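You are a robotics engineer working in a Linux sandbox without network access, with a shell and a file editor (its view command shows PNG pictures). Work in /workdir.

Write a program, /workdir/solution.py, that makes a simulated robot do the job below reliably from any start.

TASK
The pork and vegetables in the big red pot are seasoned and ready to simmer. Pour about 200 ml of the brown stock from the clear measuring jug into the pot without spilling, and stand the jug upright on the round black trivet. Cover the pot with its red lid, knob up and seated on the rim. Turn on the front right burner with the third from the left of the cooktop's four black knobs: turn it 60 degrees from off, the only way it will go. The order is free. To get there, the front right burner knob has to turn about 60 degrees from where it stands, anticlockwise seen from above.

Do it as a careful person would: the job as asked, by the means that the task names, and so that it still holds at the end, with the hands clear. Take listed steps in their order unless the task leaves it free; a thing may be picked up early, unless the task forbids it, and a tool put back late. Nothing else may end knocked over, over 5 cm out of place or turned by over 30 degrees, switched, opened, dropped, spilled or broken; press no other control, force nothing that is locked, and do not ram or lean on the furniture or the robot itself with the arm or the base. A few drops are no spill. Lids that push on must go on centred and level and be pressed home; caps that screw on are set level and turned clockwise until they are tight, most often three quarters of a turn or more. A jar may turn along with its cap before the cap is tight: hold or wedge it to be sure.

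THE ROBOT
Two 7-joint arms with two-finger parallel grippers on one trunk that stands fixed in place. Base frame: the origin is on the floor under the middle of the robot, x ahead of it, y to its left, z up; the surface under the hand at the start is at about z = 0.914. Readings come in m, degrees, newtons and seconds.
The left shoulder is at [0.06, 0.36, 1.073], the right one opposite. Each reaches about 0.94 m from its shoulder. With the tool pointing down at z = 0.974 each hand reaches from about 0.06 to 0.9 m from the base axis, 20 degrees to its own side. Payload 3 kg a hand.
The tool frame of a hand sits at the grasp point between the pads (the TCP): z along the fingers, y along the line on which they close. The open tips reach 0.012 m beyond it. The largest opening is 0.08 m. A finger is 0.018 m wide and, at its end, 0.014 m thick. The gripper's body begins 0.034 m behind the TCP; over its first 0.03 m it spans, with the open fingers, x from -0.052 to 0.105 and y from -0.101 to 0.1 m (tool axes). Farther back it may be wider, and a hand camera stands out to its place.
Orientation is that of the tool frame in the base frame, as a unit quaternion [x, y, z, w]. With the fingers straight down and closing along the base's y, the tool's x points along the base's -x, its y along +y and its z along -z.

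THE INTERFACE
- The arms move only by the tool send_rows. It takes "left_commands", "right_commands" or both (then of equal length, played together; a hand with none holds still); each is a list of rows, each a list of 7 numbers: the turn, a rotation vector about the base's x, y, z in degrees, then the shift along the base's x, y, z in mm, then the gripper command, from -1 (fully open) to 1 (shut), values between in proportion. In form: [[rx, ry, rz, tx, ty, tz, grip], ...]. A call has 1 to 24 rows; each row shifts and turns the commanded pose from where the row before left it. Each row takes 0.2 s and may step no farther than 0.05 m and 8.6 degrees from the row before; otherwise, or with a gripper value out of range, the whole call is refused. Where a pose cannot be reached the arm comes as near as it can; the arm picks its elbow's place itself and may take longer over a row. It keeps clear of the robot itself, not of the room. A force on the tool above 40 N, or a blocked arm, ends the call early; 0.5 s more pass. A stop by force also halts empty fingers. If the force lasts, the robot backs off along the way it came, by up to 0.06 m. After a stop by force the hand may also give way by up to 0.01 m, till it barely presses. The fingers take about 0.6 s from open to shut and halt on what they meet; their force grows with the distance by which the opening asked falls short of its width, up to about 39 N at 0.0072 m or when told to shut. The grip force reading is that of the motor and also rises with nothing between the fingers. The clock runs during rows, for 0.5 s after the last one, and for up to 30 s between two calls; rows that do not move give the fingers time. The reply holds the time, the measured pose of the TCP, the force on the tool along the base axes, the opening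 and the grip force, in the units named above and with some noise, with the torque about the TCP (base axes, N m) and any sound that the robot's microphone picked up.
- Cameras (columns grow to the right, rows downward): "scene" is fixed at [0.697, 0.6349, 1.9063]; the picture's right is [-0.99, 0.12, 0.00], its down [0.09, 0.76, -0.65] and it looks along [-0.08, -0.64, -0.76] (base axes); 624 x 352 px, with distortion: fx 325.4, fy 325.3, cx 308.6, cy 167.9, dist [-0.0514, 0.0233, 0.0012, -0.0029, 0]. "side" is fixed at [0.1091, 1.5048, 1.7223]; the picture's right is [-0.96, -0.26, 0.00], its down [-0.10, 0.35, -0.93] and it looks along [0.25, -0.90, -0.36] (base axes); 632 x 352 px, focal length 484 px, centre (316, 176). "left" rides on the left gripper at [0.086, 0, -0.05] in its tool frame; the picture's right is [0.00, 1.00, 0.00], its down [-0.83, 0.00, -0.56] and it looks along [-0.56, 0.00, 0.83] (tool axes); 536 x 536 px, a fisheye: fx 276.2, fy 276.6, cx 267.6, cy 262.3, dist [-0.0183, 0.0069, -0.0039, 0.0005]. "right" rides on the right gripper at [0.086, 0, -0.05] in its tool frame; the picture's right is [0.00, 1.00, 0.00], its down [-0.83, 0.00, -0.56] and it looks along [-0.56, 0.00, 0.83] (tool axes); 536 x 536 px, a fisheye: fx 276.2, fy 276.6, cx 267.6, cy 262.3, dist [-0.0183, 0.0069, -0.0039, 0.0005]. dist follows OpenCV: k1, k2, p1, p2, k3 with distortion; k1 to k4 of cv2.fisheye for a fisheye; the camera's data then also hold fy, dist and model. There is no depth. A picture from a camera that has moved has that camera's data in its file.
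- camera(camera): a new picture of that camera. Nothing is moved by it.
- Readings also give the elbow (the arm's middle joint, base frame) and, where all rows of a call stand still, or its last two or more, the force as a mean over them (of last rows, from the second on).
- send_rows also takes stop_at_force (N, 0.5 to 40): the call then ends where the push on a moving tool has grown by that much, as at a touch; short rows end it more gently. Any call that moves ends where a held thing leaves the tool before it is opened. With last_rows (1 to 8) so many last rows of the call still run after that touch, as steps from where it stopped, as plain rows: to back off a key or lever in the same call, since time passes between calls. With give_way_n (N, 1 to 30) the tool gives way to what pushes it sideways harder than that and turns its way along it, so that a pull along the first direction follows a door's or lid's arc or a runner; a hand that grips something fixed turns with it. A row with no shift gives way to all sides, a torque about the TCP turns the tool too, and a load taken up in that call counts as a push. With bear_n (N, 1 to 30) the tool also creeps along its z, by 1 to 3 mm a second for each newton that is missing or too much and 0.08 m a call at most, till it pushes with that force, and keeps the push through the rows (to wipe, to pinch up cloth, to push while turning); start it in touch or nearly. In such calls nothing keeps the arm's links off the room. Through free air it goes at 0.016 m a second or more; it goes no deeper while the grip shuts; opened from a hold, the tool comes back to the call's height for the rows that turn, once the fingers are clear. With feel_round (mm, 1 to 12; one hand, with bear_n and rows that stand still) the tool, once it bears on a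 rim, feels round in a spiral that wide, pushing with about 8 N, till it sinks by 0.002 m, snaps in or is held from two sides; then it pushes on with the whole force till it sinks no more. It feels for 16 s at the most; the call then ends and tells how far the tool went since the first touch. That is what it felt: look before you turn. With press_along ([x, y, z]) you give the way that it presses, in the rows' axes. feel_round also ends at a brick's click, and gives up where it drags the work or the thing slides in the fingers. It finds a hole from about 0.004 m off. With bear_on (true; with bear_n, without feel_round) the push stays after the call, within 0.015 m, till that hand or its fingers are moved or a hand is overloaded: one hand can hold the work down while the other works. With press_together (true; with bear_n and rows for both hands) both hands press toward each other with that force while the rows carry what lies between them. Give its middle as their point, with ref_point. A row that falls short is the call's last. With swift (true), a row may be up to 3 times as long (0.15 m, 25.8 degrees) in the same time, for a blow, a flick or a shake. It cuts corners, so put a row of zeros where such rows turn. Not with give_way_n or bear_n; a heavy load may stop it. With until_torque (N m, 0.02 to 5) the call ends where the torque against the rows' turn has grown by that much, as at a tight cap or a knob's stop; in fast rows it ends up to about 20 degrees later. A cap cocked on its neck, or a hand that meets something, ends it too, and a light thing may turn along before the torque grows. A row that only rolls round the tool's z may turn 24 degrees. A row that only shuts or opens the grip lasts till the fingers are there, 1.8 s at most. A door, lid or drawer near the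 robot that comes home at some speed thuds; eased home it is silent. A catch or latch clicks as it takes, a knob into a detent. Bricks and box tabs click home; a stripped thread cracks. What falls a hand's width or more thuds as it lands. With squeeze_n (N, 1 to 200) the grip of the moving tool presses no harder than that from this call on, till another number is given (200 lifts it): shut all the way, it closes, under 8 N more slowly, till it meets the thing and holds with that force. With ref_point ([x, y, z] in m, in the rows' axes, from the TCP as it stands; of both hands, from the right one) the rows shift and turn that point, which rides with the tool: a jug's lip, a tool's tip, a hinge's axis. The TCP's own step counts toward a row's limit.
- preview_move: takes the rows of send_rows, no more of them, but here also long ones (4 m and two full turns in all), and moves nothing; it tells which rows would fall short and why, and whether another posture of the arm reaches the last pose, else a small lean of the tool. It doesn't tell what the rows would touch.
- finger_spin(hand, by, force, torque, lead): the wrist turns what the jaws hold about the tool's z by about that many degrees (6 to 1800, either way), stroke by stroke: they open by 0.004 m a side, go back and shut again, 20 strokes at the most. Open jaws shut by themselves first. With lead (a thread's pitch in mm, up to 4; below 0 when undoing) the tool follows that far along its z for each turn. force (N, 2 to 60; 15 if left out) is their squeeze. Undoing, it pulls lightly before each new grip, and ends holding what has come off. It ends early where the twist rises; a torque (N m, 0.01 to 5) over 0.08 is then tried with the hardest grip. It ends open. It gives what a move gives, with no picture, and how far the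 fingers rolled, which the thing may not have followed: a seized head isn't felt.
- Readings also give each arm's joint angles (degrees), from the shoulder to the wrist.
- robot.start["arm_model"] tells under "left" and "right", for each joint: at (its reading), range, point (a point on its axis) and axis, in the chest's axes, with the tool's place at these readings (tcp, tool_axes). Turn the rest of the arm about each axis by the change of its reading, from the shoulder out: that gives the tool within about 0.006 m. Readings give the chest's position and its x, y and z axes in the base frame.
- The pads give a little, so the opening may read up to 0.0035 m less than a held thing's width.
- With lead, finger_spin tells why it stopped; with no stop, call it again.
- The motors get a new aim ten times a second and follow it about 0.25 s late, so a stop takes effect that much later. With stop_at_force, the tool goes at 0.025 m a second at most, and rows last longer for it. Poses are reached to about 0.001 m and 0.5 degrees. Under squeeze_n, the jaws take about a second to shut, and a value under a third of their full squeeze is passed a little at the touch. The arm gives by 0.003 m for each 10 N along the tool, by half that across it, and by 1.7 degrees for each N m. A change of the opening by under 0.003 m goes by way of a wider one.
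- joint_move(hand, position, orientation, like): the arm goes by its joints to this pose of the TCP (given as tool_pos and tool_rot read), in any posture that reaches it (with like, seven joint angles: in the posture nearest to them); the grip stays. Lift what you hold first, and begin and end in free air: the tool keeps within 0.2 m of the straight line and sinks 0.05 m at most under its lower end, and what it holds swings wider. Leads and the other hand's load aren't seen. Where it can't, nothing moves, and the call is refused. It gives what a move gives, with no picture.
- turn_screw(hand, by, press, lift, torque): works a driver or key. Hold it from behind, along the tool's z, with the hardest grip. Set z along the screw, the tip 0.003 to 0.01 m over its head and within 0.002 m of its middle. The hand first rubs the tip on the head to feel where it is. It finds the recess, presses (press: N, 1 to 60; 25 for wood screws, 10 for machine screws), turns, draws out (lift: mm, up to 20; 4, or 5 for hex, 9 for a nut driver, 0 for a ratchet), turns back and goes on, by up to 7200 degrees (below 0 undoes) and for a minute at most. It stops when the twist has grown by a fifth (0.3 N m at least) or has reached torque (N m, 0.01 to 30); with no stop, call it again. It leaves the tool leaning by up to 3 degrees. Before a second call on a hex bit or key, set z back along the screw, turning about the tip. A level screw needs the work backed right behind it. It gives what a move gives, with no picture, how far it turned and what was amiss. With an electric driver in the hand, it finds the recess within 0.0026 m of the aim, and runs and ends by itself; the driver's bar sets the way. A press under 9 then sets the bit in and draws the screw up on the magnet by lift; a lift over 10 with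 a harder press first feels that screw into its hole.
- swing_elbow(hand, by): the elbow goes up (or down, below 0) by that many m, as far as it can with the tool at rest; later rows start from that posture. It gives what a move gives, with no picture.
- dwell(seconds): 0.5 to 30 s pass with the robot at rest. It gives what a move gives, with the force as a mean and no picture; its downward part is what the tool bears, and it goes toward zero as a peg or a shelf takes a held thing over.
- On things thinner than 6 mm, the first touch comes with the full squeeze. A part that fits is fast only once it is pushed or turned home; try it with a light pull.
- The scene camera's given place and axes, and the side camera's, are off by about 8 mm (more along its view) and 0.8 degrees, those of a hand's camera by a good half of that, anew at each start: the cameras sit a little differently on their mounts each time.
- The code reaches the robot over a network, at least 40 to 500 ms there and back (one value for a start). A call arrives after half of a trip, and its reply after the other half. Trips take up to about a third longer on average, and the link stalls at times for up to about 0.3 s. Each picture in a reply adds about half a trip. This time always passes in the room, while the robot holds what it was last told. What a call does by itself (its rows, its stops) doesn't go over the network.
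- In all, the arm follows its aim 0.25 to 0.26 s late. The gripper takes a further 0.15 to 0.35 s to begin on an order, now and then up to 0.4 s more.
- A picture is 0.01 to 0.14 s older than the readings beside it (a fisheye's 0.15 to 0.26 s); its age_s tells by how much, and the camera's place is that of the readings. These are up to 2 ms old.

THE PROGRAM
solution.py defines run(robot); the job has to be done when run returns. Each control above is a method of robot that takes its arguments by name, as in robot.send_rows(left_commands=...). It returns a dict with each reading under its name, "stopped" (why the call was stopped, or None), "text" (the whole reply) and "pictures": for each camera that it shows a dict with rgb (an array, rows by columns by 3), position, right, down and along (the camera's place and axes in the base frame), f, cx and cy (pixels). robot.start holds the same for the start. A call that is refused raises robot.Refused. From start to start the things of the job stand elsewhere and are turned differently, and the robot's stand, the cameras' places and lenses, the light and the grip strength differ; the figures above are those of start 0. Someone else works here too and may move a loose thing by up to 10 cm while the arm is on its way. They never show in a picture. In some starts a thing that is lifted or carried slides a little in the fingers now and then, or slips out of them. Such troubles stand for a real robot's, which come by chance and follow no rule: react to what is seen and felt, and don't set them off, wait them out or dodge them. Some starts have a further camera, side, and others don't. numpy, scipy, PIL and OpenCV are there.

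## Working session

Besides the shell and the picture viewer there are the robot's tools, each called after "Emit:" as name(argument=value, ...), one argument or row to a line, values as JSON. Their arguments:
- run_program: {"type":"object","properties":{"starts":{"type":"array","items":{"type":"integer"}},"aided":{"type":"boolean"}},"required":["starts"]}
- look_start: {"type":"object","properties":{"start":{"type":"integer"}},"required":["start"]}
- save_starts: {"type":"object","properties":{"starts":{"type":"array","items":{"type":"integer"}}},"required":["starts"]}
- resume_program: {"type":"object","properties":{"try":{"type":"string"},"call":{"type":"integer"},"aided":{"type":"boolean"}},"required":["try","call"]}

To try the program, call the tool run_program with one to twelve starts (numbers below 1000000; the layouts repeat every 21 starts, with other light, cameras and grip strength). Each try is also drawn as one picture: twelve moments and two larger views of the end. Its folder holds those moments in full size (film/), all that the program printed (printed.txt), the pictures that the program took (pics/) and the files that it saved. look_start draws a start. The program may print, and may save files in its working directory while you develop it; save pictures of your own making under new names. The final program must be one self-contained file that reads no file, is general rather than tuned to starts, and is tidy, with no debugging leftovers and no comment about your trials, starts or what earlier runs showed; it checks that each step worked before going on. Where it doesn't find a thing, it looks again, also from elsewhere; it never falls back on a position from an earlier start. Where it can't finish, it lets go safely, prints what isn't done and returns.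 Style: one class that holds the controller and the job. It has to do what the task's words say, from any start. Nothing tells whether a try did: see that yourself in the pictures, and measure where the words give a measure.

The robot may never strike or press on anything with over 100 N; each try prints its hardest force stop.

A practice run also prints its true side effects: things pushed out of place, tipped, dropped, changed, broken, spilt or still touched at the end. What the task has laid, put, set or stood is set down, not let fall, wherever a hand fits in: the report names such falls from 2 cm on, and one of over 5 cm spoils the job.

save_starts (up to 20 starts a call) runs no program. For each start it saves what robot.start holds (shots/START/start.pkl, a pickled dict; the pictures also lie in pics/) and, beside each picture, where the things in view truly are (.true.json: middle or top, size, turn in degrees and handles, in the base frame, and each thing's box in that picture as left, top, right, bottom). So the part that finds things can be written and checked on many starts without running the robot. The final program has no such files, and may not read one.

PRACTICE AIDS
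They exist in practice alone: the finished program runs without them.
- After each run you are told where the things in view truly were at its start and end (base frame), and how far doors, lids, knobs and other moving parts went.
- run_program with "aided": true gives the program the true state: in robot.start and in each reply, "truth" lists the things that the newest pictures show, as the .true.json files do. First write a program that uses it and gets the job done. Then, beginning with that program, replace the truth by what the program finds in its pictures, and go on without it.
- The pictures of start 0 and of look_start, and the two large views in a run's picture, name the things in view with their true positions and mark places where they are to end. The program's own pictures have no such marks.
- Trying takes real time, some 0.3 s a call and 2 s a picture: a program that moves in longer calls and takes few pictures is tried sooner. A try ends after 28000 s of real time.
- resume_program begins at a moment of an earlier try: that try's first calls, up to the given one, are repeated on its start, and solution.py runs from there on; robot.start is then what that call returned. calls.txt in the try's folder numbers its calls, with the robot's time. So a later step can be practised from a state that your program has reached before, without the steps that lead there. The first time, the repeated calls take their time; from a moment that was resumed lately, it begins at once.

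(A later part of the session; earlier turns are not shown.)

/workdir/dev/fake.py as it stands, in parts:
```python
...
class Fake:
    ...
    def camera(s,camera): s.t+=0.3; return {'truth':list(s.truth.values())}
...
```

```bash
cd /workdir && cat dev/head.py dev/motion.py
```

```text
"""Pour stock into the pot, stand the jug on the trivet, cover the pot and turn on the burner.

The right arm does the whole job and finds the things with the camera on its hand.
Lengths are in m and angles in degrees, but joint angles and rotation vectors are in radians.
"""
import collections
import itertools

import cv2
import numpy as np
from scipy.optimize import least_squares
from scipy.spatial.transform import Rotation

ORIGIN = np.zeros(3)
UP = np.array([0.0, 0.0, 1.0])
HEADINGS = Rotation.from_euler('z', np.arange(360)[:, None], degrees=True).as_matrix()
ATTEMPTS = 5

# The hand: its camera and the outer tip corners of its open pads in the tool frame, its opening and its length.
CAMERA = np.array([0.086, 0.0, -0.05])
CAMERA_AXES = np.array([[0.0, -0.827, -0.5622], [1.0, 0.0, 0.0], [0.0, -0.5622, 0.827]])
PAD_CORNERS = np.array([[0.009, 0.0492, 0.009], [0.009, -0.0492, 0.009]])
OPEN = 0.08
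HAND_LENGTH = 0.24

# The counter in front of the robot, and the camera's places and the hand's turns that show all of it.
COUNTER = 0.914
WORKTOP, WORKTOP_REACH = np.array([0.7, -0.08, COUNTER]), 0.55
SWEEP = [((0.47, -0.27, 1.33), (0, -10, 0)), ((0.50, -0.16, 1.31), (0, 0, -90)),
         ((0.45, 0.08, 1.28), (15, 40, 180)), ((0.55, -0.15, 1.32), (-5, 45, 180))]

# Sizes of the things. The jug's frame has x toward the spout and z up from its foot.
JUG_LIP = np.array([0.072, 0.0, 0.145])
JUG_TOE = np.array([0.047, 0.0, 0.0])
JUG_GRASP = np.array([-0.086, 0.0, 0.127])
JUG_TAPER = 0.09
HANDLE_WIDTH = 0.022
TRIVET_HEIGHT = 0.018
POT_HEIGHT = 0.140
LID_SEAT = 0.136
LID_GRASP = 0.057
LID_KNOB_WIDTH = 0.054
KNOB_GRASP = 0.027
KNOB_WIDTH = 0.010
KNOB_TURN = 60

# The stock. The jug hangs in balance from its handle at one tilt, and begins to pour at another.
POUR_ML = 200
ML_WEIGHT = 0.00981
ML_PER_DEGREE = 27
ML_PER_M = 7500
BALANCE_TILT = 52
LEVER_PER_DEGREE = 0.0016
FLOW_TILT = 55

# Weights on the logarithms of red, green and blue.
BRIGHT = np.array([0.3, 0.5, 0.2])
RED = np.array([1.0, -0.7, -0.3])
YELLOW = np.array([0.4, 0.6, -1.0])

# A round edge: its radius, its height over the thing's foot, and the colour in which it falls off outward.
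Ring = collections.namedtuple('Ring', 'radius height colour')
RINGS = {'jug': [Ring(0.0517, 0.0615, YELLOW - 0.5 * BRIGHT)],
         'trivet': [Ring(0.0907, 0.0147, -0.7 * BRIGHT)],
         'lid': [Ring(0.1346, 0.0094, RED - 0.3 * BRIGHT), Ring(0.0272, 0.0644, -RED)],
         'pot': [Ring(0.1321, 0.1388, YELLOW + 0.4 * BRIGHT)],
         'knob': [Ring(0.0185, 0.0044, -0.5 * BRIGHT)]}


def way(heading):
    """Level unit vector at a heading."""
    return np.array([np.cos(np.radians(heading)), np.sin(np.radians(heading)), 0.0])


def wrap(angle):
    return (angle + 180) % 360 - 180


def apart(a, b):
    """Level distance between two points."""
    return np.hypot(a[0] - b[0], a[1] - b[1])


def tipped(heading, tilt=0.0):
    """Axes of a thing that faces a heading and is tipped forward by tilt."""
    return Rotation.from_euler('ZY', [heading, tilt], degrees=True).as_matrix()


def facing(axes):
    """Heading and forward tilt of a thing with these axes."""
    return Rotation.from_matrix(axes).as_euler('ZYX', degrees=True)[:2]


def hand(heading, lean=0.0, roll=180.0):
    """Tool axes: fingers down, leaned toward a heading; roll 180 puts the camera on that side."""
    return Rotation.from_euler('ZYZ', [heading, 180 - lean, roll], degrees=True).as_matrix()


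def turn_of(matrix):
    return Rotation.from_matrix(matrix).as_rotvec()


def turned(vector):
    return cv2.Rodrigues(np.asarray(vector, float))[0]


def summit(values, at):
    """Where the parabola through a local maximum and its neighbours peaks."""
    before, top, after = values[at - 1:at + 2]
    return at + 0.5 * (after - before) / max(2 * top - before - after, 1e-9)


class Cook:
    """Controller of the right arm and its camera, and the job done with them."""

    def __init__(self, robot):
        self.robot = robot
        self.now = robot.start
        self.jaws = -1.0

        model = robot.start['arm_model']['right']
        chest = np.array(robot.start['chest position'])
        self.home = np.radians(model['at'])
        self.limits = np.radians(model['range'])
        self.pivots = np.array(model['point']) + chest
        self.axes = np.array(model['axis']) / np.linalg.norm(model['axis'], axis=1)[:, None]
        self.tool = np.array(model['tcp']) + chest, Rotation.from_matrix(np.array(model['tool_axes']).T).as_matrix()

        pos, rot = self.pose()
        self.camera_shift = pos + rot @ CAMERA - robot.start['pictures']['right']['position']
        self.mount = np.zeros(6)        # shift and turn of the camera on its mount
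        self.album = []                 # the pictures from which those are found

        self.rings = dict(RINGS)
        self.places = {}                # where each thing's foot was last seen
        self.doubted = ORIGIN           # the last place that a close look did not bear out
        self.engaged = False            # whether the fingers are around something
        self.load = None                # the name of what the hand carries
        self.held = ORIGIN, np.eye(3)   # its foot and axes in the tool frame
        self.full_weight = None
        self.knob_off = None

    # ------------------------------------------------------------------ kinematics

    def forward(self, joints):
        """Tool position and axes, the joints' places and the Jacobian at these joint angles."""
        rot, shift = np.eye(3), np.zeros(3)
        places, axes = np.empty((7, 3)), np.empty((7, 3))
        for i in range(7):
            places[i], axes[i] = rot @ self.pivots[i] + shift, rot @ self.axes[i]
            rot = rot @ turned(self.axes[i] * (joints[i] - self.home[i]))
            shift = places[i] - rot @ self.pivots[i]
        tip = rot @ self.tool[0] + shift
        return tip, rot @ self.tool[1], places, np.vstack([np.cross(axes, tip - places).T, 0.3 * axes.T])

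    def reach(self, joints, pos, rot):
        """The joint angles nearest to the given ones that bring the tool to a pose, or None."""
        for _ in range(30):
            tip, axes, _, jac = self.forward(joints)
            miss = np.r_[pos - tip, 0.3 * turn_of(rot @ axes.T)]
            if np.linalg.norm(miss) < 0.0005:
                middle = self.limits.mean(1)
                return middle + np.radians(wrap(np.degrees(joints - middle)))
            step = jac.T @ np.linalg.solve(jac @ jac.T + 2e-4 * np.eye(6), miss)
            joints = joints + step * min(1.0, 0.4 / np.abs(step).max())
        return None

    def clearance(self, joints):
        """How far a posture is from joint stops, the wall, the counter and the robot: about degrees."""
        tip, rot, places, _ = self.forward(joints)
        shoulder, elbow, wrist = places[0], places[3], places[4]
        limb = np.vstack([np.linspace(elbow, wrist, 4), tip - HAND_LENGTH * rot[:, 2]])[:, :2]
        return min(np.degrees(np.minimum(joints - self.limits[:, 0], self.limits[:, 1] - joints).min()),
                   0.27 * (150 - abs(np.degrees(joints[2]))),
                   500 * (elbow[1] - shoulder[1] + 0.045),
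                   300 * (elbow[2] - shoulder[2] - 0.05),
                   500 * (wrist[2] - COUNTER - 0.12),
                   300 * (np.linalg.norm(limb - [-0.04, 0.0], axis=1).min() - 0.14),
                   300 * (np.linalg.norm(limb - shoulder[:2] * [1, -1], axis=1).min() - 0.16))

    def follow(self, joints, stops):
        """The least clearance, and the last posture, when rows lead the tool from this posture through the poses."""
        least = min(self.clearance(joints), 24.0)
        for a, b in zip(stops, stops[1:]):
            count = 1 + int(max(np.linalg.norm(b[0] - a[0]) / 0.025, np.linalg.norm(turn_of(b[1] @ a[1].T)) / 0.1))
            for pose in self.line(a, b, np.arange(1, count + 1) / count):
                after = self.reach(joints, *pose)
                if after is None or np.abs(after - joints).max() > 1.0 or least < -20:
                    return -50.0, joints
                joints, least = after, min(least, self.clearance(after))
        return least, joints

    def posture(self, stops, anew=True, now=None):
        """The rating and joint angles of the posture at the first pose from which rows best follow the others.

        Without anew, only postures count into which the elbow can swing from the present one."""
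        pose = stops[0]
        now = np.radians(self.now['right_joint angles']) if now is None else now
        floor = min(self.clearance(now), 8.0) - 3
        usual = np.radians([self.bearing(pose[0]) - 20, 5, 30, 110, -30, 70, -45])
        usual[6] -= turn_of(self.forward(usual)[1].T @ pose[1])[2]
        options = []
        for seed in (now, usual) if anew else (now,):
            first = self.reach(seed, *pose)
            for sign in (1, -1):
                joints, along = first, None
                for _ in range(12):
                    if joints is None:
                        break
                    clear = self.clearance(joints)
                    if clear < floor and not anew:
                        break
                    options.append((min(clear, 24.0) - 3 * np.linalg.norm(joints - now), joints))
                    free = np.linalg.svd(self.forward(joints)[3])[2][-1]
                    along = free * (sign * np.sign(free[2]) if along is None else np.sign(free @ along))
                    joints = self.reach(joints + 0.25 * along, *pose)
        best = -np.inf, -50.0, None
        for bound, joints in sorted(options, key=lambda option: -option[0]):
            if bound <= best[0]:
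                break
            rating = self.follow(joints, stops)[0]
            if rating - 3 * np.linalg.norm(joints - now) > best[0]:
                best = rating - 3 * np.linalg.norm(joints - now), rating, joints
        return best[1:]

    def easiest(self, plan, options):
        """The first option whose plan of poses leaves the arm plenty of room, or else the one that leaves most."""
        ratings = []
        for option in options:
            ratings.append(self.posture(plan(option))[0])
            if ratings[-1] > 12:
                break
        return options[int(np.argmax(ratings))]

    def hops(self, first, last, slack):
        """Postures up to the last one, so close together that the tool stays within slack of a line."""
        middle = (first + last) / 2
        pos, rot = self.forward(middle)[:2]
        ends = self.forward(first), self.forward(last)
        aim = (ends[0][0] + ends[1][0]) / 2
        if np.linalg.norm(pos - aim) < slack:
            return [last]
        swing = turn_of(ends[1][1] @ ends[0][1].T)
        middle = self.reach(middle, aim, turned(swing / 2) @ ends[0][1] if np.linalg.norm(swing) < 1 else rot)
        if middle is None or np.linalg.norm(middle - first) >= np.linalg.norm(last - first):
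            raise RuntimeError('the arm finds no way to %s' % np.round(ends[1][0], 2))
        return self.hops(first, middle, slack) + self.hops(middle, last, slack)

    # ------------------------------------------------------------------ motion

    def do(self, control, **arguments):
        """Calls a control of the robot and keeps its readings."""
        try:
            self.now = getattr(self.robot, control)(**arguments)
        except self.robot.Refused as refusal:
            if 'may have moved' not in str(refusal):
                raise
            self.now = self.robot.dwell(seconds=0.5)
        if self.load and self.now['right_gripper_width'] < HANDLE_WIDTH / 2:
            lost, self.load = self.load, None
            self.places[lost] = np.r_[self.held_point(ORIGIN)[0][:2], COUNTER]
            raise RuntimeError('the %s slipped out' % lost)

    def pose(self):
        return np.array(self.now['right_tool_pos']), Rotation.from_quat(self.now['right_tool_rot']).as_matrix()

    def bearing(self, point):
        """Heading from the right shoulder to a point."""
        return np.degrees(np.arctan2(point[1] - self.pivots[0][1], point[0] - self.pivots[0][0]))

    @staticmethod
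    def line(start, end, shares, about=ORIGIN):
        """Tool poses between two poses, such that the tool's point about goes straight."""
        swing = turn_of(end[1] @ start[1].T)
        first, last = start[0] + start[1] @ about, end[0] + end[1] @ about
        rots = [turned(swing * share) @ start[1] for share in shares]
        return [(first + share * (last - first) - rot @ about, rot) for share, rot in zip(shares, rots)]

    def travel(self, pos, rot, then=(), slack=0.025, anew=True):
        """Goes by the joints to a pose, into the posture that suits the poses that are to follow.

        Where the robot refuses a hop, rows lead the tool the same way."""
        stops = [(np.asarray(pos), rot), *then]
        now = np.radians(self.now['right_joint angles'])
        rating, goal = self.posture(stops, anew)
        if rating < np.clip(self.clearance(now) - 2, -20, -6):
            raise RuntimeError('the arm has no room at %s' % np.round(pos, 2))
        hops = self.hops(now, goal, slack) if np.abs(goal - now).max() > 0.02 else []
        for last, joints in zip([now, *hops], hops):
            tip, axes = stops[0] if joints is goal else self.forward(joints)[:2]
            try:
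                self.do('joint_move', hand='right', position=tip.tolist(), like=np.degrees(joints).tolist(),
                        orientation=Rotation.from_matrix(axes).as_quat().tolist())
            except self.robot.Refused:
                self.move(*self.forward((last + joints) / 2)[:2])
                self.move(tip, axes)
            if self.now['stopped']:
                raise RuntimeError(self.now['stopped'])

    def make_room(self, *poses):
        """Swings the elbow, with the tool at rest, to where rows can lead through the poses."""
        self.travel(*self.pose(), then=poses, slack=0.006, anew=False)

    def move(self, pos, rot=None, about=ORIGIN, step=0.02, turn=3.0, **limits):
        """Leads the tool to a pose by rows, easing in and out. Returns whether a touch ended the move."""
        start = self.pose()
        end = np.asarray(pos), start[1] if rot is None else rot
        path = self.line(start, end, np.linspace(0, 1, 11), about)
        length = 10 * max(np.linalg.norm(a[0] - b[0]) for a, b in zip(path, path[1:]))
        count = max(2.0, length / step, np.degrees(np.linalg.norm(turn_of(end[1] @ start[1].T))) / turn)
        calls = int(np.ceil(count / 16))
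        eased = 0.5 - 0.5 * np.cos(np.linspace(0, np.pi, int(np.ceil(count / calls)) + 1))
        for left in range(calls, 0, -1):
            path = self.line(self.pose(), end, eased / left, about)
            rows = [[*np.degrees(turn_of(b[1] @ a[1].T)), *1000 * (b[0] - a[0]), self.jaws]
                    for a, b in zip(path, path[1:])]
            self.do('send_rows', right_commands=np.array(rows).tolist(), **limits)
            if self.now['stopped']:
                if 'stop_at_force' in limits:
                    return True
                raise RuntimeError(self.now['stopped'])
            short = np.r_[self.pose()[0] - path[-1][0], 0.1 * turn_of(self.pose()[1] @ path[-1][1].T)]
            if 'bear_n' not in limits and np.linalg.norm(short) > 0.015:
                raise RuntimeError('the arm does not reach %s' % np.round(path[-1][0], 2))
        return False

    def shift(self, by, **how):
        return self.move(self.pose()[0] + by, **how)

    def lead(self, goal, *then):
        """Moves a long way by rows. The elbow swings before it, and also at a halt if that leaves more room."""
        def rate(halt):
            rating, joints = self.posture([here, halt], anew=False)
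            if rating < direct:
                return rating
            return min(rating, self.posture([halt, goal, *then], False, self.follow(joints, [here, halt])[1])[0])

        here = self.pose()
        direct = self.posture([here, goal, *then], anew=False)[0]
        if direct < 6:
            halts = self.line(here, goal, (0.33, 0.67))
            if self.load and direct < 0:
                outward = 0.08 * way(self.bearing(here[0]))
                halts += [(np.r_[here[0][:2], max(here[0][2], goal[0][2])] + sign * outward, here[1])
                          for sign in (1, -1) if here[0][2] > COUNTER + 0.24]
            ratings = [rate(halt) for halt in halts]
            if max(ratings) > max(direct + 2, -2):
                self.make_room(halts[np.argmax(ratings)])
                self.move(*halts[np.argmax(ratings)])
            elif direct < 0:
                then = ()
        self.make_room(goal, *then)
        self.move(*goal)

    def grip(self, width, squeeze=200):
        self.jaws = 1 - 2 * width / OPEN
        self.do('send_rows', right_commands=[[0, 0, 0, 0, 0, 0, self.jaws]] * (1 if width else 3), squeeze_n=squeeze)

    def grasp(self, name, pose, width, squeeze=200):
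        """Brings the open fingers to a pose and shuts them on a part of that width."""
        self.engaged = True
        if self.move(*pose, step=0.008, stop_at_force=6):
            raise RuntimeError('the fingers met something on their way to the %s' % name)
        self.grip(0, squeeze)
        if abs(self.now['right_gripper_width'] - width) > 0.005:
            raise RuntimeError('the fingers missed the %s' % name)

    def let_go(self, back=0.045, height=COUNTER + 0.22):
        """Opens the fingers, draws them back and lifts the hand clear of the things."""
        self.load = None
        if self.jaws == 1:
            self.grip(min(OPEN, self.now['right_gripper_width'] + 0.028))
        if self.engaged:
            self.engaged = False
            self.shift(-back * self.pose()[1][:, 2], step=0.012)
        pos, rot = self.pose()
        if pos[2] < height - 0.01:
            aside = 0.03 * way(135) if pos[0] > 0.55 else ORIGIN
            self.lead((np.r_[pos[:2], height] + aside, rot))

    def weigh(self, readings):
        """The mean weight of the load, and its mean moment about the line on which the fingers close."""
        total = np.zeros(2)
        for _ in range(readings):
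            self.do('dwell', seconds=0.8)
            total += -self.now['right_mean force'][2], self.pose()[1][:, 1] @ self.now['right_moment']
        return total / readings

    def hold(self, pose, foot, axes):
        """Notes how a thing with this foot and these axes lies in the tool at a pose."""
        self.held = pose[1].T @ (foot - pose[0]), pose[1].T @ axes

    def held_point(self, point):
        """Where a point of the held thing is, and the thing's axes."""
        pos, rot = self.pose()
        return pos + rot @ (self.held[0] + self.held[1] @ point), rot @ self.held[1]

    def tool_for(self, point, target, axes):
        """The tool pose that puts a point of the held thing at a target, with the thing turned to these axes."""
        rot = axes @ self.held[1].T
        return target - rot @ (self.held[0] + self.held[1] @ point), rot

    def carry(self, point, target, axes, **how):
        return self.move(*self.tool_for(point, target, axes), about=self.held[0] + self.held[1] @ point, **how)
```

```bash
cd /workdir && cat dev/job.py | head -420
```

```text
    # ------------------------------------------------------------------ looking for things

    def view(self, target, back=0.0, side=0.0, height=0.33):
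        """A picture of a place from above, with the camera at least that far back and that far to the left."""
        def plan(option):
            far, heading = back + option[0], self.bearing(target) + option[1]
            rot = hand(heading, 22 + np.degrees(np.arctan2(far, height)))
            return [(target - far * way(heading) + side * way(heading + 90) + height * UP - rot @ CAMERA, rot)]

        self.travel(*plan(self.easiest(plan, list(itertools.product((0, 0.08, 0.16), (-50, -30, -70, -10)))))[0])
        return self.look()

    def sweep(self, attempt):
        """Pictures of the whole worktop, taken from other places at each attempt."""
        aside = 0.05 * way(100 * attempt) + 0.02 * UP if attempt else ORIGIN
        pictures = []
        for camera, turns in SWEEP:
            self.travel(camera + aside - hand(*turns) @ CAMERA, hand(*turns))
            pictures.append(self.look())
        return pictures

    def spot(self, name, pictures, anywhere=False):
        """Notes where a thing shows, near its last place or anywhere. Returns whether it shows."""
        near, reach = (WORKTOP, WORKTOP_REACH) if anywhere else (self.places[name], 0.13)
        score, foot = self.candidates(pictures, self.rings[name], near, reach)[0]
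        if score > 0.22:
            self.places[name] = foot
        return score > 0.22

    def seek(self, name):
        """Looks down on a thing where it was last seen, or else where a sweep finds it. Returns the picture."""
        self.grip(OPEN)
        for attempt in range(3):
            if attempt == 0 or self.spot(name, self.sweep(attempt), anywhere=True):
                picture = self.view(self.places[name], back=0.04 * attempt)
                if self.spot(name, [picture]):
                    return picture
        raise RuntimeError('the %s is not to be seen' % name)

    def confirm(self, name):
        """Checks from close by that a thing is still at its place, and returns its foot as seen from here.

        A place that was doubted once and has since been found again from afar is trusted."""
        place = self.places[name]
        foot, _, agree = self.fit([self.look()], self.rings[name], place)
        if agree > 0.4 and apart(foot, place) < 0.006:
            return foot
        if apart(place, self.doubted) < 0.005:
            return place
        self.doubted = place
        raise RuntimeError('the %s is no longer where it was' % name)

    def third_knob(self, pictures):
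        """The foot of the third knob from the left, in the best row of four that is symmetric about its middle."""
        found = [knob for knob in self.candidates(pictures, RINGS['knob'], WORKTOP, WORKTOP_REACH, 8) if knob[0] > 0.25]
        for row in sorted(itertools.combinations(found, 4), key=lambda row: -sum(knob[0] for knob in row)):
            a, b, c, d = sorted((knob[1] for knob in row), key=lambda foot: -foot[1])
            if apart(a + d, b + c) < 0.015 and abs(np.cross(d - a, c - a)[2]) < 0.01 * apart(a, d):
                return c
        raise RuntimeError('the four knobs are not to be seen')

    def survey(self, attempt):
        """Takes the left hand out of the way, calibrates the camera and finds the things of the job."""
        step = 1000 * (np.array([0.25, 0.62, 1.35]) - self.now['left_tool_pos']) / 16
        self.do('send_rows', left_commands=[[0, 0, 0, *step.tolist(), -1]] * 16)
        pictures = self.sweep(attempt)
        self.album += pictures
        if self.calibrate(self.album) < 20:
            raise RuntimeError('the pictures of the counter do not match')
        self.places['knob'] = self.third_knob(pictures)
        for name, views in ('jug', pictures), ('trivet', pictures), ('lid', pictures), ('pot', pictures[-1:]):
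            if not self.spot(name, views, anywhere=True) and name not in self.places:
                raise RuntimeError('the %s is not to be seen' % name)

    # ------------------------------------------------------------------ the jug

    def study_jug(self):
        """Finds the jug's place from all round and returns its heading."""
        pictures = [self.seek('jug')]
        for back, side in (-0.055, -0.095), (-0.055, 0.095), (0.11, 0.0):
            pictures.append(self.view(self.places['jug'], back, side, 0.31))
        if len(self.album) < 8:
            self.album += pictures
            self.calibrate(self.album)
        self.places['jug'], _, agree = self.fit(pictures, self.rings['jug'], self.places['jug'])
        heading, lead = self.jug_heading(pictures, self.places['jug'])
        if agree < 0.5 or lead < 2:
            raise RuntimeError('it is not clear how the jug stands')
        return heading

    def spin_jug(self, heading, goal):
        """Takes the handle from above and turns the jug on the spot, toward a heading."""
        foot = self.places['jug']

        def plan(option):
            pose = foot + tipped(heading) @ JUG_GRASP, hand(heading, 0, option[0])
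            self.hold(pose, foot, tipped(heading))
            return [(pose[0] + 0.11 * UP, pose[1]),
                    *[self.tool_for(ORIGIN, foot, tipped(heading + part)) for part in np.linspace(0, option[1], 4)]]

        by = wrap(goal - heading)
        roll = 0 if by < 0 else 180
        roll, by = self.easiest(plan, [(roll, by), (180 - roll, by), (roll, by / 2), (180 - roll, by / 2)])
        above, *spin = plan((roll, by))
        self.travel(*above, then=spin)
        self.move(spin[0][0] + 0.045 * UP)
        self.confirm('jug')
        self.grasp('jug', spin[0], HANDLE_WIDTH)
        for part in by / 2, by:
            self.carry(ORIGIN, foot, tipped(heading + part), step=0.01, turn=5)
        self.let_go()

    def take_jug(self):
        """Turns the jug's handle to where the hand can take it from behind, takes it and lifts the jug."""
        def plan(heading):
            foot, ahead = self.places['jug'], way(heading)
            pos, rot, toe = foot + tipped(heading) @ JUG_GRASP, hand(heading, 90), foot + JUG_TOE[0] * ahead
            self.hold((pos, rot), foot, tipped(heading))
            lift = [self.tool_for(JUG_TOE, toe + rise * UP, tipped(heading, tilt))
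                    for rise, tilt in ((0.0, 17), (0.0, 33), (0.18, 39))]
            return [(pos - 0.05 * ahead + 0.08 * UP, hand(heading, 65)), (pos - 0.04 * ahead, rot), (pos, rot),
                    *lift, self.before_pot(0.17)]

        heading = self.study_jug()
        goals = list(self.bearing(self.places['jug']) + np.array([-65, -50, -80, -35, -95, -110, -20]))
        goal = self.easiest(plan, [heading] * int(abs(wrap(heading - goals[0])) < 30) + goals)
        for _ in range(3):
            if abs(wrap(heading - goal)) > 6:
                self.spin_jug(heading, goal)
                heading = self.study_jug()
        if abs(wrap(heading - goal)) > 6:
            raise RuntimeError('the jug does not turn')
        above, behind, *then = plan(heading)
        self.travel(*above, then=[behind, *then])
        self.confirm('jug')
        self.move(*behind)
        self.confirm('jug')
        self.grasp('jug', then[0], HANDLE_WIDTH)
        self.load = 'jug'
        self.raise_jug()

    def raise_jug(self):
        """Tips the jug about its toe, so that it hangs nearly in balance, and lifts it higher than the pot."""
        toe, axes = self.held_point(JUG_TOE)
        heading = facing(axes)[0]
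        self.carry(JUG_TOE, toe, tipped(heading, 33), step=0.008, turn=2.5)
        self.carry(JUG_TOE, toe + 0.02 * UP, tipped(heading, 35), step=0.008)
        toe[2] = COUNTER + POT_HEIGHT + 0.04
        self.lead(self.tool_for(JUG_TOE, toe, tipped(heading, 39)), self.before_pot(0.17))

    def feel_jug(self, doubt=2.5):
        """Weighs the jug, and tells from its moment whether it has turned in the fingers by more than doubt."""
        weight, moment = self.weigh(8)
        if weight < 1.0:
            raise RuntimeError('the hand does not bear the jug')
        slid = BALANCE_TILT + moment / weight / LEVER_PER_DEGREE - facing(self.held_point(ORIGIN)[1])[1]
        if abs(slid) > doubt:
            turn = turned(np.radians(np.clip(slid, -20, 20)) * self.held[1][:, 1])
            self.held = turn @ self.held[0], turn @ self.held[1]
        return weight

    def before_pot(self, back):
        """The tool pose that holds the jug high up and short of the pot."""
        heading = self.bearing(self.places['pot']) - 10
        lip = self.places['pot'] - back * way(heading) + (POT_HEIGHT + 0.15) * UP
        return self.tool_for(JUG_LIP, lip, tipped(heading, 39))

    def over_pot(self, tilt):
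        """The lip, its place and the jug's axes for pouring; the lip sinks as the jug's wall rises off the rim."""
        heading = self.bearing(self.places['pot']) - 10
        height = POT_HEIGHT + np.interp(tilt, (44, 64), (0.080, 0.048))
        return JUG_LIP, self.places['pot'] - 0.065 * way(heading) + height * UP, tipped(heading, tilt)

    def pour_stock(self, attempt):
        """Pours in pulses and weighs the jug after each, so that the amount is approached from below."""
        if self.load is None:
            self.take_jug()
        self.lead(self.before_pot(0.17 + 0.02 * attempt))
        weight = self.feel_jug()
        if not self.spot('pot', [self.look()]):
            raise RuntimeError('the pot is not to be seen')
        self.lead(self.before_pot(0.17), *[self.tool_for(*self.over_pot(tilt)) for tilt in (44, 69)])
        self.carry(*self.over_pot(44), step=0.014, turn=2)
        self.places['pot'] = self.confirm('pot')
        self.carry(*self.over_pot(49), step=0.01, turn=1.5)
        weight = (weight + self.feel_jug()) / 2
        self.full_weight = self.full_weight or weight
        poured = (self.full_weight - weight) / ML_WEIGHT
        tilt = FLOW_TILT + max(poured + 10, 0.6 * POUR_ML) / ML_PER_DEGREE
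        while poured < POUR_ML - 13:
            if tilt > 76:
                raise RuntimeError('only %.0f ml came out of the jug' % poured)
            self.carry(*self.over_pot(tilt), step=0.01, turn=2)
            self.weigh(2)
            self.carry(*self.over_pot(BALANCE_TILT), step=0.01)
            poured = (self.full_weight - self.feel_jug(doubt=5)) / ML_WEIGHT
            tilt += min(3.3, (POUR_ML - 5 - poured) / ML_PER_DEGREE)
            full, sunk = RINGS['jug'][0], poured / ML_PER_M
            self.rings['jug'] = [Ring(full.radius - JUG_TAPER * sunk, full.height - sunk, full.colour)]
        print('Poured %.0f ml.' % poured)
        self.move(*self.before_pot(0.18))

    def landing(self, foot, heading):
        """The tool poses by which the jug is stood on a place and left there."""
        toe = foot + JUG_TOE[0] * way(heading)
        return [*[self.tool_for(JUG_TOE, toe + rise * UP, tipped(heading, 30)) for rise in (0.035, 0.0)],
                *[self.tool_for(ORIGIN, foot - back * way(heading), tipped(heading)) for back in (0.0, 0.045)]]

    def landing_heading(self, foot):
        return self.easiest(lambda heading: self.landing(foot, heading),
                            self.bearing(foot) + np.array([-40, -30, -52, -64, -15, 0]))

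    def set_down_jug(self, foot, heading):
        """Lowers the jug onto its toe, rolls it upright and lets go of it.

        If it turns in the fingers on the way, the hand ends too high and rolls on by as much."""
        def roll(tilt):
            press = dict(bear_n=3, press_along=[0, 0, -1])
            self.carry(JUG_TOE, self.held_point(JUG_TOE)[0], tipped(heading, tilt), step=0.005, turn=1.5, **press)
            self.do('send_rows', right_commands=[[0, 0, 0, 0, 0, 0, self.jaws]] * 8, **press)

        self.lead(*self.landing(foot, heading))
        toe = foot + JUG_TOE[0] * way(heading)
        touched = self.carry(JUG_TOE, toe - 0.01 * UP, tipped(heading, 30), step=0.004, stop_at_force=2.5)
        if not touched or self.held_point(JUG_TOE)[0][2] > toe[2] + 0.02:
            raise RuntimeError('the jug did not touch down where it should')
        roll(15)
        roll(0)
        rest = np.degrees((self.pose()[0][2] - foot[2] - JUG_GRASP[2]) / (JUG_TOE[0] - JUG_GRASP[0]))
        if rest > 1.5:
            roll(-min(rest, 8))
        self.places['jug'] = np.r_[self.held_point(ORIGIN)[0][:2], foot[2]]
        self.let_go()

    def jug_on_trivet(self):
        if not self.spot('trivet', [self.seek('jug')]):
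            self.seek('trivet')
        return apart(self.places['jug'], self.places['trivet']) < 0.035

    def stand_jug(self, attempt):
        """Looks past the jug at the trivet, from afar and from close by, and stands the jug on it."""
        def top():
            return self.places['trivet'] + TRIVET_HEIGHT * UP

        def beside(back, side, height):
            toe = self.places['trivet'] - back * way(heading) - side * way(heading + 90) + height * UP
            return self.tool_for(JUG_TOE, toe, tipped(heading, 33))

        if self.load is None:
            if self.jug_on_trivet():
                return
            self.take_jug()
        heading = self.landing_heading(top())
        self.lead(beside(0.04, (0.15, 0.22, 0.1)[attempt % 3], 0.17), *self.landing(top(), heading))
        self.feel_jug()
        if not self.spot('trivet', [self.look()]):
            raise RuntimeError('the trivet is not to be seen')
        heading = self.landing_heading(top())
        self.lead(beside(0.02, 0.09, 0.07), *self.landing(top(), heading))
        self.feel_jug()
        self.set_down_jug(self.confirm('trivet') + TRIVET_HEIGHT * UP, heading)
        if not self.jug_on_trivet():
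            raise RuntimeError('the jug is not on the trivet')

    # ------------------------------------------------------------------ the lid

    def take_lid(self):
        """Takes the lid by its knob and lifts it."""
        def plan(heading):
            knob, rot = self.places['lid'] + LID_GRASP * UP, hand(heading, 55)
            return [(knob - 0.05 * rot[:, 2] + 0.02 * UP, rot), (knob, rot), self.lid_raised(knob, rot)]

        on_pot = apart(self.places['lid'], self.places['pot']) < 0.1
        self.places['lid'] = np.r_[self.places['lid'][:2], COUNTER + on_pot * LID_SEAT]
        self.seek('lid')
        turns = np.array([-12, -25, 0] if on_pot else [-55, -40, -70, -25, -10])
        heading = self.easiest(plan, self.bearing(self.places['lid']) + turns)
        before, *then = plan(heading)
        self.travel(*before, then=then, slack=0.012)
        self.places['lid'] = self.confirm('lid')
        self.grasp('lid', plan(heading)[1], LID_KNOB_WIDTH)
        self.hold(self.pose(), self.pose()[0] - LID_GRASP * UP, tipped(heading))
        self.load = 'lid'
        self.shift(0.02 * UP + 0.005 * way(90), step=0.006)
        if self.weigh(1)[0] < 8:
            self.load = None
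            raise RuntimeError('the hand does not bear the lid')
        self.lead(self.lid_raised(*self.pose()))

    @staticmethod
    def lid_raised(pos, rot):
        """The tool pose above this one at which the lid clears the pot and stays off the wall on the right."""
        return np.array([pos[0], pos[1] + 0.025, COUNTER + POT_HEIGHT + LID_GRASP + 0.055]), rot

    def look_over_lid(self, heading):
        """Takes a picture, and notes from it how the lid now hangs in the fingers."""
        picture, foot = self.look(), self.held_point(ORIGIN)[0]
        fits = [self.fit([picture], RINGS['lid'], foot - slid * UP, loose=True) for slid in (0.0, 0.005, 0.01)]
        foot, axes, agree = max(fits, key=lambda fit: fit[2])
        if agree > 0.75:
            self.hold(self.pose(), foot, axes @ tipped(heading))
        return picture

    def set_down_lid(self, foot, axes):
        """Lowers the lid until most of its weight is taken, and lets go of it."""
        self.carry(ORIGIN, foot + 0.016 * UP, axes, step=0.015)
        touched = self.carry(ORIGIN, foot - 0.009 * UP, axes, step=0.003, stop_at_force=14)
        if not touched and self.weigh(1)[0] > 8:
            raise RuntimeError('the lid did not touch down')
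        self.places['lid'] = foot
        self.let_go(back=0.08)

    def cover_pot(self, attempt):
        """Looks over the lid at the pot, from afar and from close by, and seats the lid on the rim."""
        def before(back, height):
            foot = self.places['pot'] - back * way(heading) + (LID_SEAT + height) * UP
            return self.tool_for(ORIGIN, foot, tipped(heading))

        if self.load is None:
            self.take_lid()
        heading = self.bearing(self.places['pot']) - 12
        self.lead(before(0.22 + 0.04 * (attempt % 3), 0.06))
        if not self.spot('pot', [self.look_over_lid(heading)]):
            raise RuntimeError('the pot is not to be seen')
        self.lead(before(0.09, 0.03), before(0.0, 0.0))
        self.places['pot'] = self.confirm('pot')
        seat = self.places['pot'] + LID_SEAT * UP
        self.set_down_lid(seat, tipped(heading))
        foot, axes, agree = self.fit([self.look()], RINGS['lid'], seat, loose=True)
        tilt = np.degrees(np.linalg.norm(turn_of(axes)))
        if agree < 0.5 or apart(foot, seat) > 0.005 or abs(foot[2] - seat[2]) > 0.003 or tilt > 0.7:
            raise RuntimeError('the lid is not seated on the rim')

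    # ------------------------------------------------------------------ the knob

    def read_knob(self, attempt):
        """Looks down on the knob and returns the heading of its line."""
        rot = hand(-45, -15, 0)
        self.travel(self.places['knob'] + 0.05 * way(135 + 10 * attempt) + 0.21 * UP - rot @ CAMERA, rot)
        picture = self.look()
        score, foot = self.candidates([picture], RINGS['knob'], self.places['knob'], 0.025, 1)[0]
        if score < 0.3:
            raise RuntimeError('the knob is not to be seen')
        self.places['knob'] = foot
        return self.knob_heading(picture, foot)

    def turn_on_burner(self, attempt):
        """Takes the knob's bar, with the hand leaned away from the pot, and turns it anticlockwise."""
        self.grip(KNOB_WIDTH + 0.025)
        self.travel(self.places['knob'] + 0.11 * way(125) + 0.25 * UP, hand(-45, 0, 0))
        heading = self.read_knob(attempt)
        self.knob_off = heading if self.knob_off is None else self.knob_off
        goal = self.knob_off + KNOB_TURN
        if abs(wrap(goal - heading)) > 7:
            bar = self.places['knob'] + KNOB_GRASP * UP
            first, last = hand(heading + 180, 15, 0), hand(goal + 180, 15, 0)
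            self.travel(bar - 0.05 * first[:, 2], first, then=[(bar, first), (bar, last)], slack=0.01)
            self.grasp('knob', (bar, first), KNOB_WIDTH, squeeze=20)
            self.move(self.pose()[0], last, turn=4)
            self.let_go(height=COUNTER + 0.13)
            heading = self.read_knob(attempt)
        if abs(wrap(goal - heading)) > 7:
            raise RuntimeError('the knob stands %.0f degrees from off' % wrap(heading - self.knob_off))

    # ------------------------------------------------------------------ the job

    def recover(self):
        """Brings the hand, and what it still carries, into free air."""
        self.do('dwell', seconds=0.5)
        if self.load == 'jug':
            self.raise_jug()
        elif self.load == 'lid':
            self.lead(self.lid_raised(*self.pose()))
        else:
            self.let_go()

    def free_hand(self, attempt):
        """Puts what the hand carries back where it was taken from, and draws the hand away."""
        if self.load == 'jug':
            foot = self.places['jug']
            heading = self.landing_heading(foot)
            self.lead(self.landing(foot + 0.14 * UP, heading)[0])
            self.set_down_jug(foot, heading)
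        elif self.load == 'lid':
            foot = self.places['lid']
            axes = tipped(self.bearing(foot) - 40 + 10 * attempt)
            self.lead(self.tool_for(ORIGIN, np.r_[foot[:2], COUNTER + POT_HEIGHT + 0.05], axes))
            self.lead(self.tool_for(ORIGIN, foot + 0.03 * UP, axes), self.tool_for(ORIGIN, foot, axes))
            self.set_down_lid(foot, axes)
        self.let_go()
        self.travel(np.array([0.5, -0.2, 1.25]), hand(-20, 0, 0))

    def clear_up(self, attempt):
        """Frees the hand after a step that has failed for good."""
        if not attempt:
            self.recover()
        self.free_hand(attempt)

    def persist(self, step):
        """Tries a step until it works, a few times at most, and returns whether it did."""
        for attempt in range(ATTEMPTS):
            try:
                if attempt:
                    self.recover()
                step(attempt)
                return True
            except (RuntimeError, ValueError, self.robot.Refused) as trouble:
                print('Trouble: %s.' % trouble)
        return False

    def work(self):
        """Does the steps in turn. Without the stock in it, the pot is neither covered nor heated."""
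        steps = {'finding the things': self.survey,
                 'pouring the stock': self.pour_stock,
                 'standing the jug on the trivet': self.stand_jug,
                 'covering the pot': self.cover_pot,
                 'turning on the burner': self.turn_on_burner}
        undone, go_on = [], True
        for name, step in steps.items():
```

```bash
cd /workdir && cat dev/x9.py; cat dev/mk.sh; ls runs/027_start602 runs/027_start602/film; cat runs/027_start602/*.txt | grep -v "^[0-9]* [0-9.]* s " | head -40; cat runs/027_start602/pics/094_right.json
```

```text
def run(robot):
    for i in range(16):
        r = robot.send_rows(right_commands=[[0, 0, 0, 0.2, -0.1, 3, 1]] * 4 + [[0, 0, 0, 0, 0, 0, 1]] * 2)
        p = robot.camera(camera='right')
        t = [(t['centre'], t.get('tilt')) for t in p.get('truth', []) if t['name'] == 'stock jug']
        print(i, r['clock'], r['right_tool_pos'], r['right_wrist_force'], r['right_moment'], r['right_gripper_width'], r['right_grasp_force'], r['stopped'], t)
        cv2.imwrite('lift_%02d.png' % i, p['pictures']['right']['rgb'][..., ::-1])
        if r['stopped'] or r['right_gripper_width'] < 0.01:
            break
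#!/bin/bash
# mk.sh: clean build;  mk.sh dev: with logging wrapper
cd /workdir; cat dev/head.py dev/motion.py dev/vision.py dev/find.py dev/job.py > dev/clean.py
if [ "$1" = dev ]; then cat dev/clean.py dev/spy2.py > solution.py; elif [ "$1" = final ]; then cp dev/clean.py solution.py; fi
runs/027_start602:
calls.txt
film
film.png
pics
printed.txt
solution.py

runs/027_start602/film:
00_0s.png
01_16s.png
02_38s.png
03_65s.png
04_84s.png
05_101s.png
06_122s.png
07_149s.png
08_177s.png
09_224s.png
10_266s.png
11_306s.png
Trouble: the jug slipped out.
Trouble: the jug is not to be seen.
Trouble: the jug is not to be seen.
Trouble: the jug is not to be seen.
Trouble: the jug is not to be seen.
Not done: pouring the stock, standing the jug on the trivet, covering the pot, turning on the burner.
{"position": [0.6122, -0.3019, 1.3886], "right": [-0.1635, -0.9866, 0.0001], "down": [-0.9442, 0.1565, -0.29], "along": [0.2862, -0.0476, -0.957], "f": 276.2, "cx": 267.6, "cy": 262.3, "fy": 276.6, "dist": [-0.0183, 0.0069, -0.0039, 0.0005], "model": "fisheye", "age_s": 0.186}
```

```bash
cd /workdir && cat > solution.py <<'EOF'
import numpy as np, cv2


def run(robot):
    s = robot.start
    print(s.get('text'))
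    print({k: v for k, v in s.items() if k not in ('pictures', 'text', 'arm_model', 'truth')})
    p = robot.camera(camera='right')
    for t in p.get('truth', []):
        print(t)
    p = robot.camera(camera='scene')
    for t in p.get('truth', []):
        print(t)
EOF
```

```text
(no output)
```

Emit:
resume_program(
  try="027_start602",
  call=77,
  aided=true,
)

```text
start 602: the program ran to its end; ended at 127 s after 2 calls; force stops 0; side effects: stock jug tipped; spilled 448 ml or g; stock jug was dropped, not set down; something was spilt; picture: runs/028_start602/film.png
truly, at the start (base frame, m): stock jug middle [0.472, -0.073, 0.986], turned -173.0 degrees; cast iron pot middle [0.9, -0.35, 0.999], turned -98.0 degrees; trivet middle [0.552, 0.235, 0.923], turned -55.0 degrees; pot lid middle [0.539, -0.381, 0.948], turned 6.0 degrees; red pot rim top [0.9, -0.35, 1.054], turned -90.0 degrees; front right burner knob middle [0.719, -0.228, 0.925], turned to 0.0 degrees (shut 0.0, open 150.0); coarse salt cap middle [0.735, 0.29, 0.989], turned -78.0 degrees
truly, at the end (base frame, m): stock jug middle [0.643, -0.23, 0.968], turned -173.0 degrees; cast iron pot middle [0.9, -0.35, 0.999], turned -98.0 degrees; trivet middle [0.552, 0.235, 0.923], turned -55.0 degrees; pot lid middle [0.539, -0.381, 0.948], turned 6.0 degrees; red pot rim top [0.9, -0.35, 1.054], turned -90.0 degrees; front right burner knob middle [0.719, -0.228, 0.925], turned to -0.0 degrees (shut 0.0, open 150.0); carrot slice middle [0.799, -0.355, 0.962], turned -90.0 degrees; onion piece middle [0.805, -0.327, 0.96], turned -100.0 degrees; onion sliver middle [0.816, -0.305, 0.959], turned -72.0 degrees; smoked pork chunk middle [0.824, -0.301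, 0.964], turned -88.0 degrees; smoked pork chunk middle [0.812, -0.386, 0.965], turned -90.0 degrees; onion piece middle [0.825, -0.345, 0.96], turned -90.0 degrees; onion sliver middle [0.826, -0.367, 0.962], turned -71.0 degrees; onion wedge middle [0.816, -0.351, 0.953], turned -160.0 degrees; onion sliver middle [0.85, -0.284, 0.969], turned -92.0 degrees; onion wedge middle [0.827, -0.308, 0.952], turned 154.0 degrees
truly, parts that move: front right burner knob turns from 0 (shut) to 150 (open) degrees: 0 at the start, 0 to 0 on the way, -0 at the end; rear right burner knob turns from 0 (shut) to 150 (open) degrees: 0 at the start, 0 to 0 on the way, -0 at the end; front left burner knob turns from 0 (shut) to 150 (open) degrees: 0 at the start, 0 to 0 on the way, 0 at the end; oven mode dial turns from 0 (shut) to 270 (open) degrees: 0 at the start, 0 to 0 on the way, 0 at the end; rear left burner knob turns from 0 (shut) to 150 (open) degrees: 0 at the start, 0 to 0 on the way, 0 at the end; oven temperature dial turns from 0 (shut) to 260 (open) degrees: 0 at the start, 0 to 0 on the way, 0 at the end
tilt': 24, 'foot_top_z': [0.947, 0.965]}
{'name': 'stock jug', 'centre': [0.643, -0.23, 0.968], 'size': [0.173, 0.12, 0.145], 'yaw': -173.0, 'tilt': 88, 'foot_top_z': [0.887, 1.05], 'handles': [[0.564, -0.232, 0.95]]}
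{'name': 'cast iron pot', 'centre': [0.9, -0.35, 0.999], 'size': [0.339, 0.272, 0.11], 'yaw': -98.0, 'tilt': 0, 'foot_top_z': [0.944, 1.054], 'handles': [[0.879, -0.512, 1.046], [0.921, -0.189, 1.046]]}
{'name': 'trivet', 'centre': [0.552, 0.235, 0.923], 'size': [0.18, 0.18, 0.018], 'yaw': -55.0, 'tilt': 0, 'foot_top_z': [0.914, 0.932]}
{'name': 'pot lid', 'centre': [0.539, -0.381, 0.948], 'size': [0.272, 0.272, 0.068], 'yaw': 6.0, 'tilt': 0, 'foot_top_z': [0.914, 0.982], 'handles': [[0.539, -0.381, 0.977]]}
{'name': 'red pot rim', 'top': [0.9, -0.35, 1.054], 'size': [0.28, 0.28], 'yaw': -90.0}
{'name': 'front right burner knob', 'centre': [0.719, -0.228, 0.925], 'handles': [[0.719, -0.228, 0.934]], 'moves': 'turns', 'axis': [0.0, 0.0, 1.0], 'pivot': [0.719, -0.228, 0.916], 'now': -0.0, 'shut_open': [0.0, 150.0]}
{'name': 'carrot slice', 'centre': [0.799, -0.355, 0.962], 'size': [0.022, 0.02, 0.009], 'yaw': -90.0, 'tilt': 18, 'foot_top_z': [0.954, 0.97]}
{'name': 'onion piece', 'centre': [0.805, -0.327, 0.96], 'size': [0.032, 0.022, 0.005], 'yaw': -100.0, 'tilt': 10, 'foot_top_z': [0.954, 0.965]}
{'name': 'onion sliver', 'centre': [0.816, -0.305, 0.959], 'size': [0.046, 0.029, 0.006], 'yaw': -72.0, 'tilt': 18, 'foot_top_z': [0.949, 0.97]}
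{'name': 'smoked pork chunk', 'centre': [0.824, -0.301, 0.964], 'size': [0.033, 0.022, 0.015], 'yaw': -88.0, 'tilt': 0, 'foot_top_z': [0.956, 0.971]}
{'name': 'smoked pork chunk', 'centre': [0.812, -0.386, 0.965], 'size': [0.033, 0.024, 0.015], 'yaw': -90.0, 'tilt': 1, 'foot_top_z': [0.957, 0.972]}
{'name': 'onion piece', 'centre': [0.825, -0.345, 0.96], 'size': [0.033, 0.023, 0.005], 'yaw': -90.0, 'tilt': 0, 'foot_top_z': [0.958, 0.963]}
{'name': 'onion sliver', 'centre': [0.826, -0.367, 0.962], 'size': [0.05, 0.025, 0.006], 'yaw': -71.0, 'tilt': 18, 'foot_top_z': [0.951, 0.972]}
{'name': 'onion wedge', 'centre': [0.816, -0.351, 0.953], 'size': [0.03, 0.039, 0.009], 'yaw': -160.0, 'tilt': 0, 'foot_top_z': [0.948, 0.958]}
{'name': 'onion sliver', 'centre': [0.85, -0.284, 0.969], 'size': [0.031, 0.044, 0.006], 'yaw': -92.0, 'tilt': 18, 'foot_top_z': [0.959, 0.978]}
{'name': 'carrot slice', 'centre': [0.831, -0.278, 0.956], 'size': [0.017, 0.017, 0.009], 'yaw': -90.0, 'tilt': 24, 'foot_top_z': [0.947, 0.965]}
```

```bash
cd /workdir && head -c 2500 runs/028_start602/printed.txt; cp dev/final_a.py solution.py; cmp solution.py dev/final_a.py && echo restored
```

```text
clock: 126.5
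left_tool_pos: [0.2516, 0.6202, 1.3497]
left_tool_rot: [0.0, 1.0, 0.0, 0.0]
left_wrist_force: [-1.1, -0.2, 0.7]
left_moment: [0.01, 0.01, 0.0]
left_gripper_width: 0.08
left_grasp_force: 0.0
left_joint angles: [12.0, -48.9, -31.5, 108.4, -25.5, 113.8, -20.8]
left_elbow: [-0.1192, 0.4425, 1.3341]
right_tool_pos: [0.7113, -0.3183, 1.2366]
right_tool_rot: [0.897, -0.074, 0.434, 0.036]
right_wrist_force: [0.6, -0.7, 0.2]
right_moment: [0.01, 0.0, -0.03]
right_gripper_width: 0.0001
right_grasp_force: 32.8
right_joint angles: [-7.0, -4.7, 9.5, 119.0, -31.6, 17.2, -141.5]
right_elbow: [0.1174, -0.3539, 1.3944]
right joints allow a turn about the tool's z of: [260.0, -70.0]
chest position: [0.0002, -0.0001, 1.073]
chest axes: [[1.0, 0.0, -0.0001], [0.0, 1.0, 0.0001], [0.0001, -0.0001, 1.0]]
heard: thud
stopped in row 10 (right hand): the held thing left the tool; the commanded pose is now the measured one
{'stopped': 'stopped in row 10 (right hand): the held thing left the tool; the commanded pose is now the measured one', 'clock': 126.5, 'left_tool_pos': [0.2516, 0.6202, 1.3497], 'left_tool_rot': [0.0, 1.0, 0.0, 0.0], 'left_wrist_force': [-1.1, -0.2, 0.7], 'left_moment': [0.01, 0.01, 0.0], 'left_gripper_width': 0.08, 'left_grasp_force': 0.0, 'left_joint angles': [12.0, -48.9, -31.5, 108.4, -25.5, 113.8, -20.8], 'left_elbow': [-0.1192, 0.4425, 1.3341], 'right_tool_pos': [0.7113, -0.3183, 1.2366], 'right_tool_rot': [0.897, -0.074, 0.434, 0.036], 'right_wrist_force': [0.6, -0.7, 0.2], 'right_moment': [0.01, 0.0, -0.03], 'right_gripper_width': 0.0001, 'right_grasp_force': 32.8, 'right_joint angles': [-7.0, -4.7, 9.5, 119.0, -31.6, 17.2, -141.5], 'right_elbow': [0.1174, -0.3539, 1.3944], "right joints allow a turn about the tool's z of": [260.0, -70.0], 'chest position': [0.0002, -0.0001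, 1.073], 'chest axes': [[1.0, 0.0, -0.0001], [0.0, 1.0, 0.0001], [0.0001, -0.0001, 1.0]], 'heard': 'thud', 'stopped in row 10 (right hand)': 'the held thing left the tool; the commanded pose is now the measured one'}
{'name': 'stock jug', 'centre': [0.643, -0.23, 0.969], 'size': [0.173, 0.12, 0.145], 'yaw': -173.0, 'tilt': 88, 'foot_top_z': [0.887, 1.05], 'handles': [[0.564, -0.232, 0.95]]}
{'name': 'cast iron pot', 'centre': [0.9, -0.35, 0.999], 'size': [0.339, 0.272, 0.11], 'yaw': -98.0, 'tilt': 0, 'foot_top_z': [0.944, 1.054], 'handles': [[0.879, -0.512, 1.046], [0.921, -0.189, 1.046]]}
{'name': 'trivet', 'centre': [0.552, 0.235, 0.923], 'size': [0.18, 0.18, 0.018], 'yarestored
```

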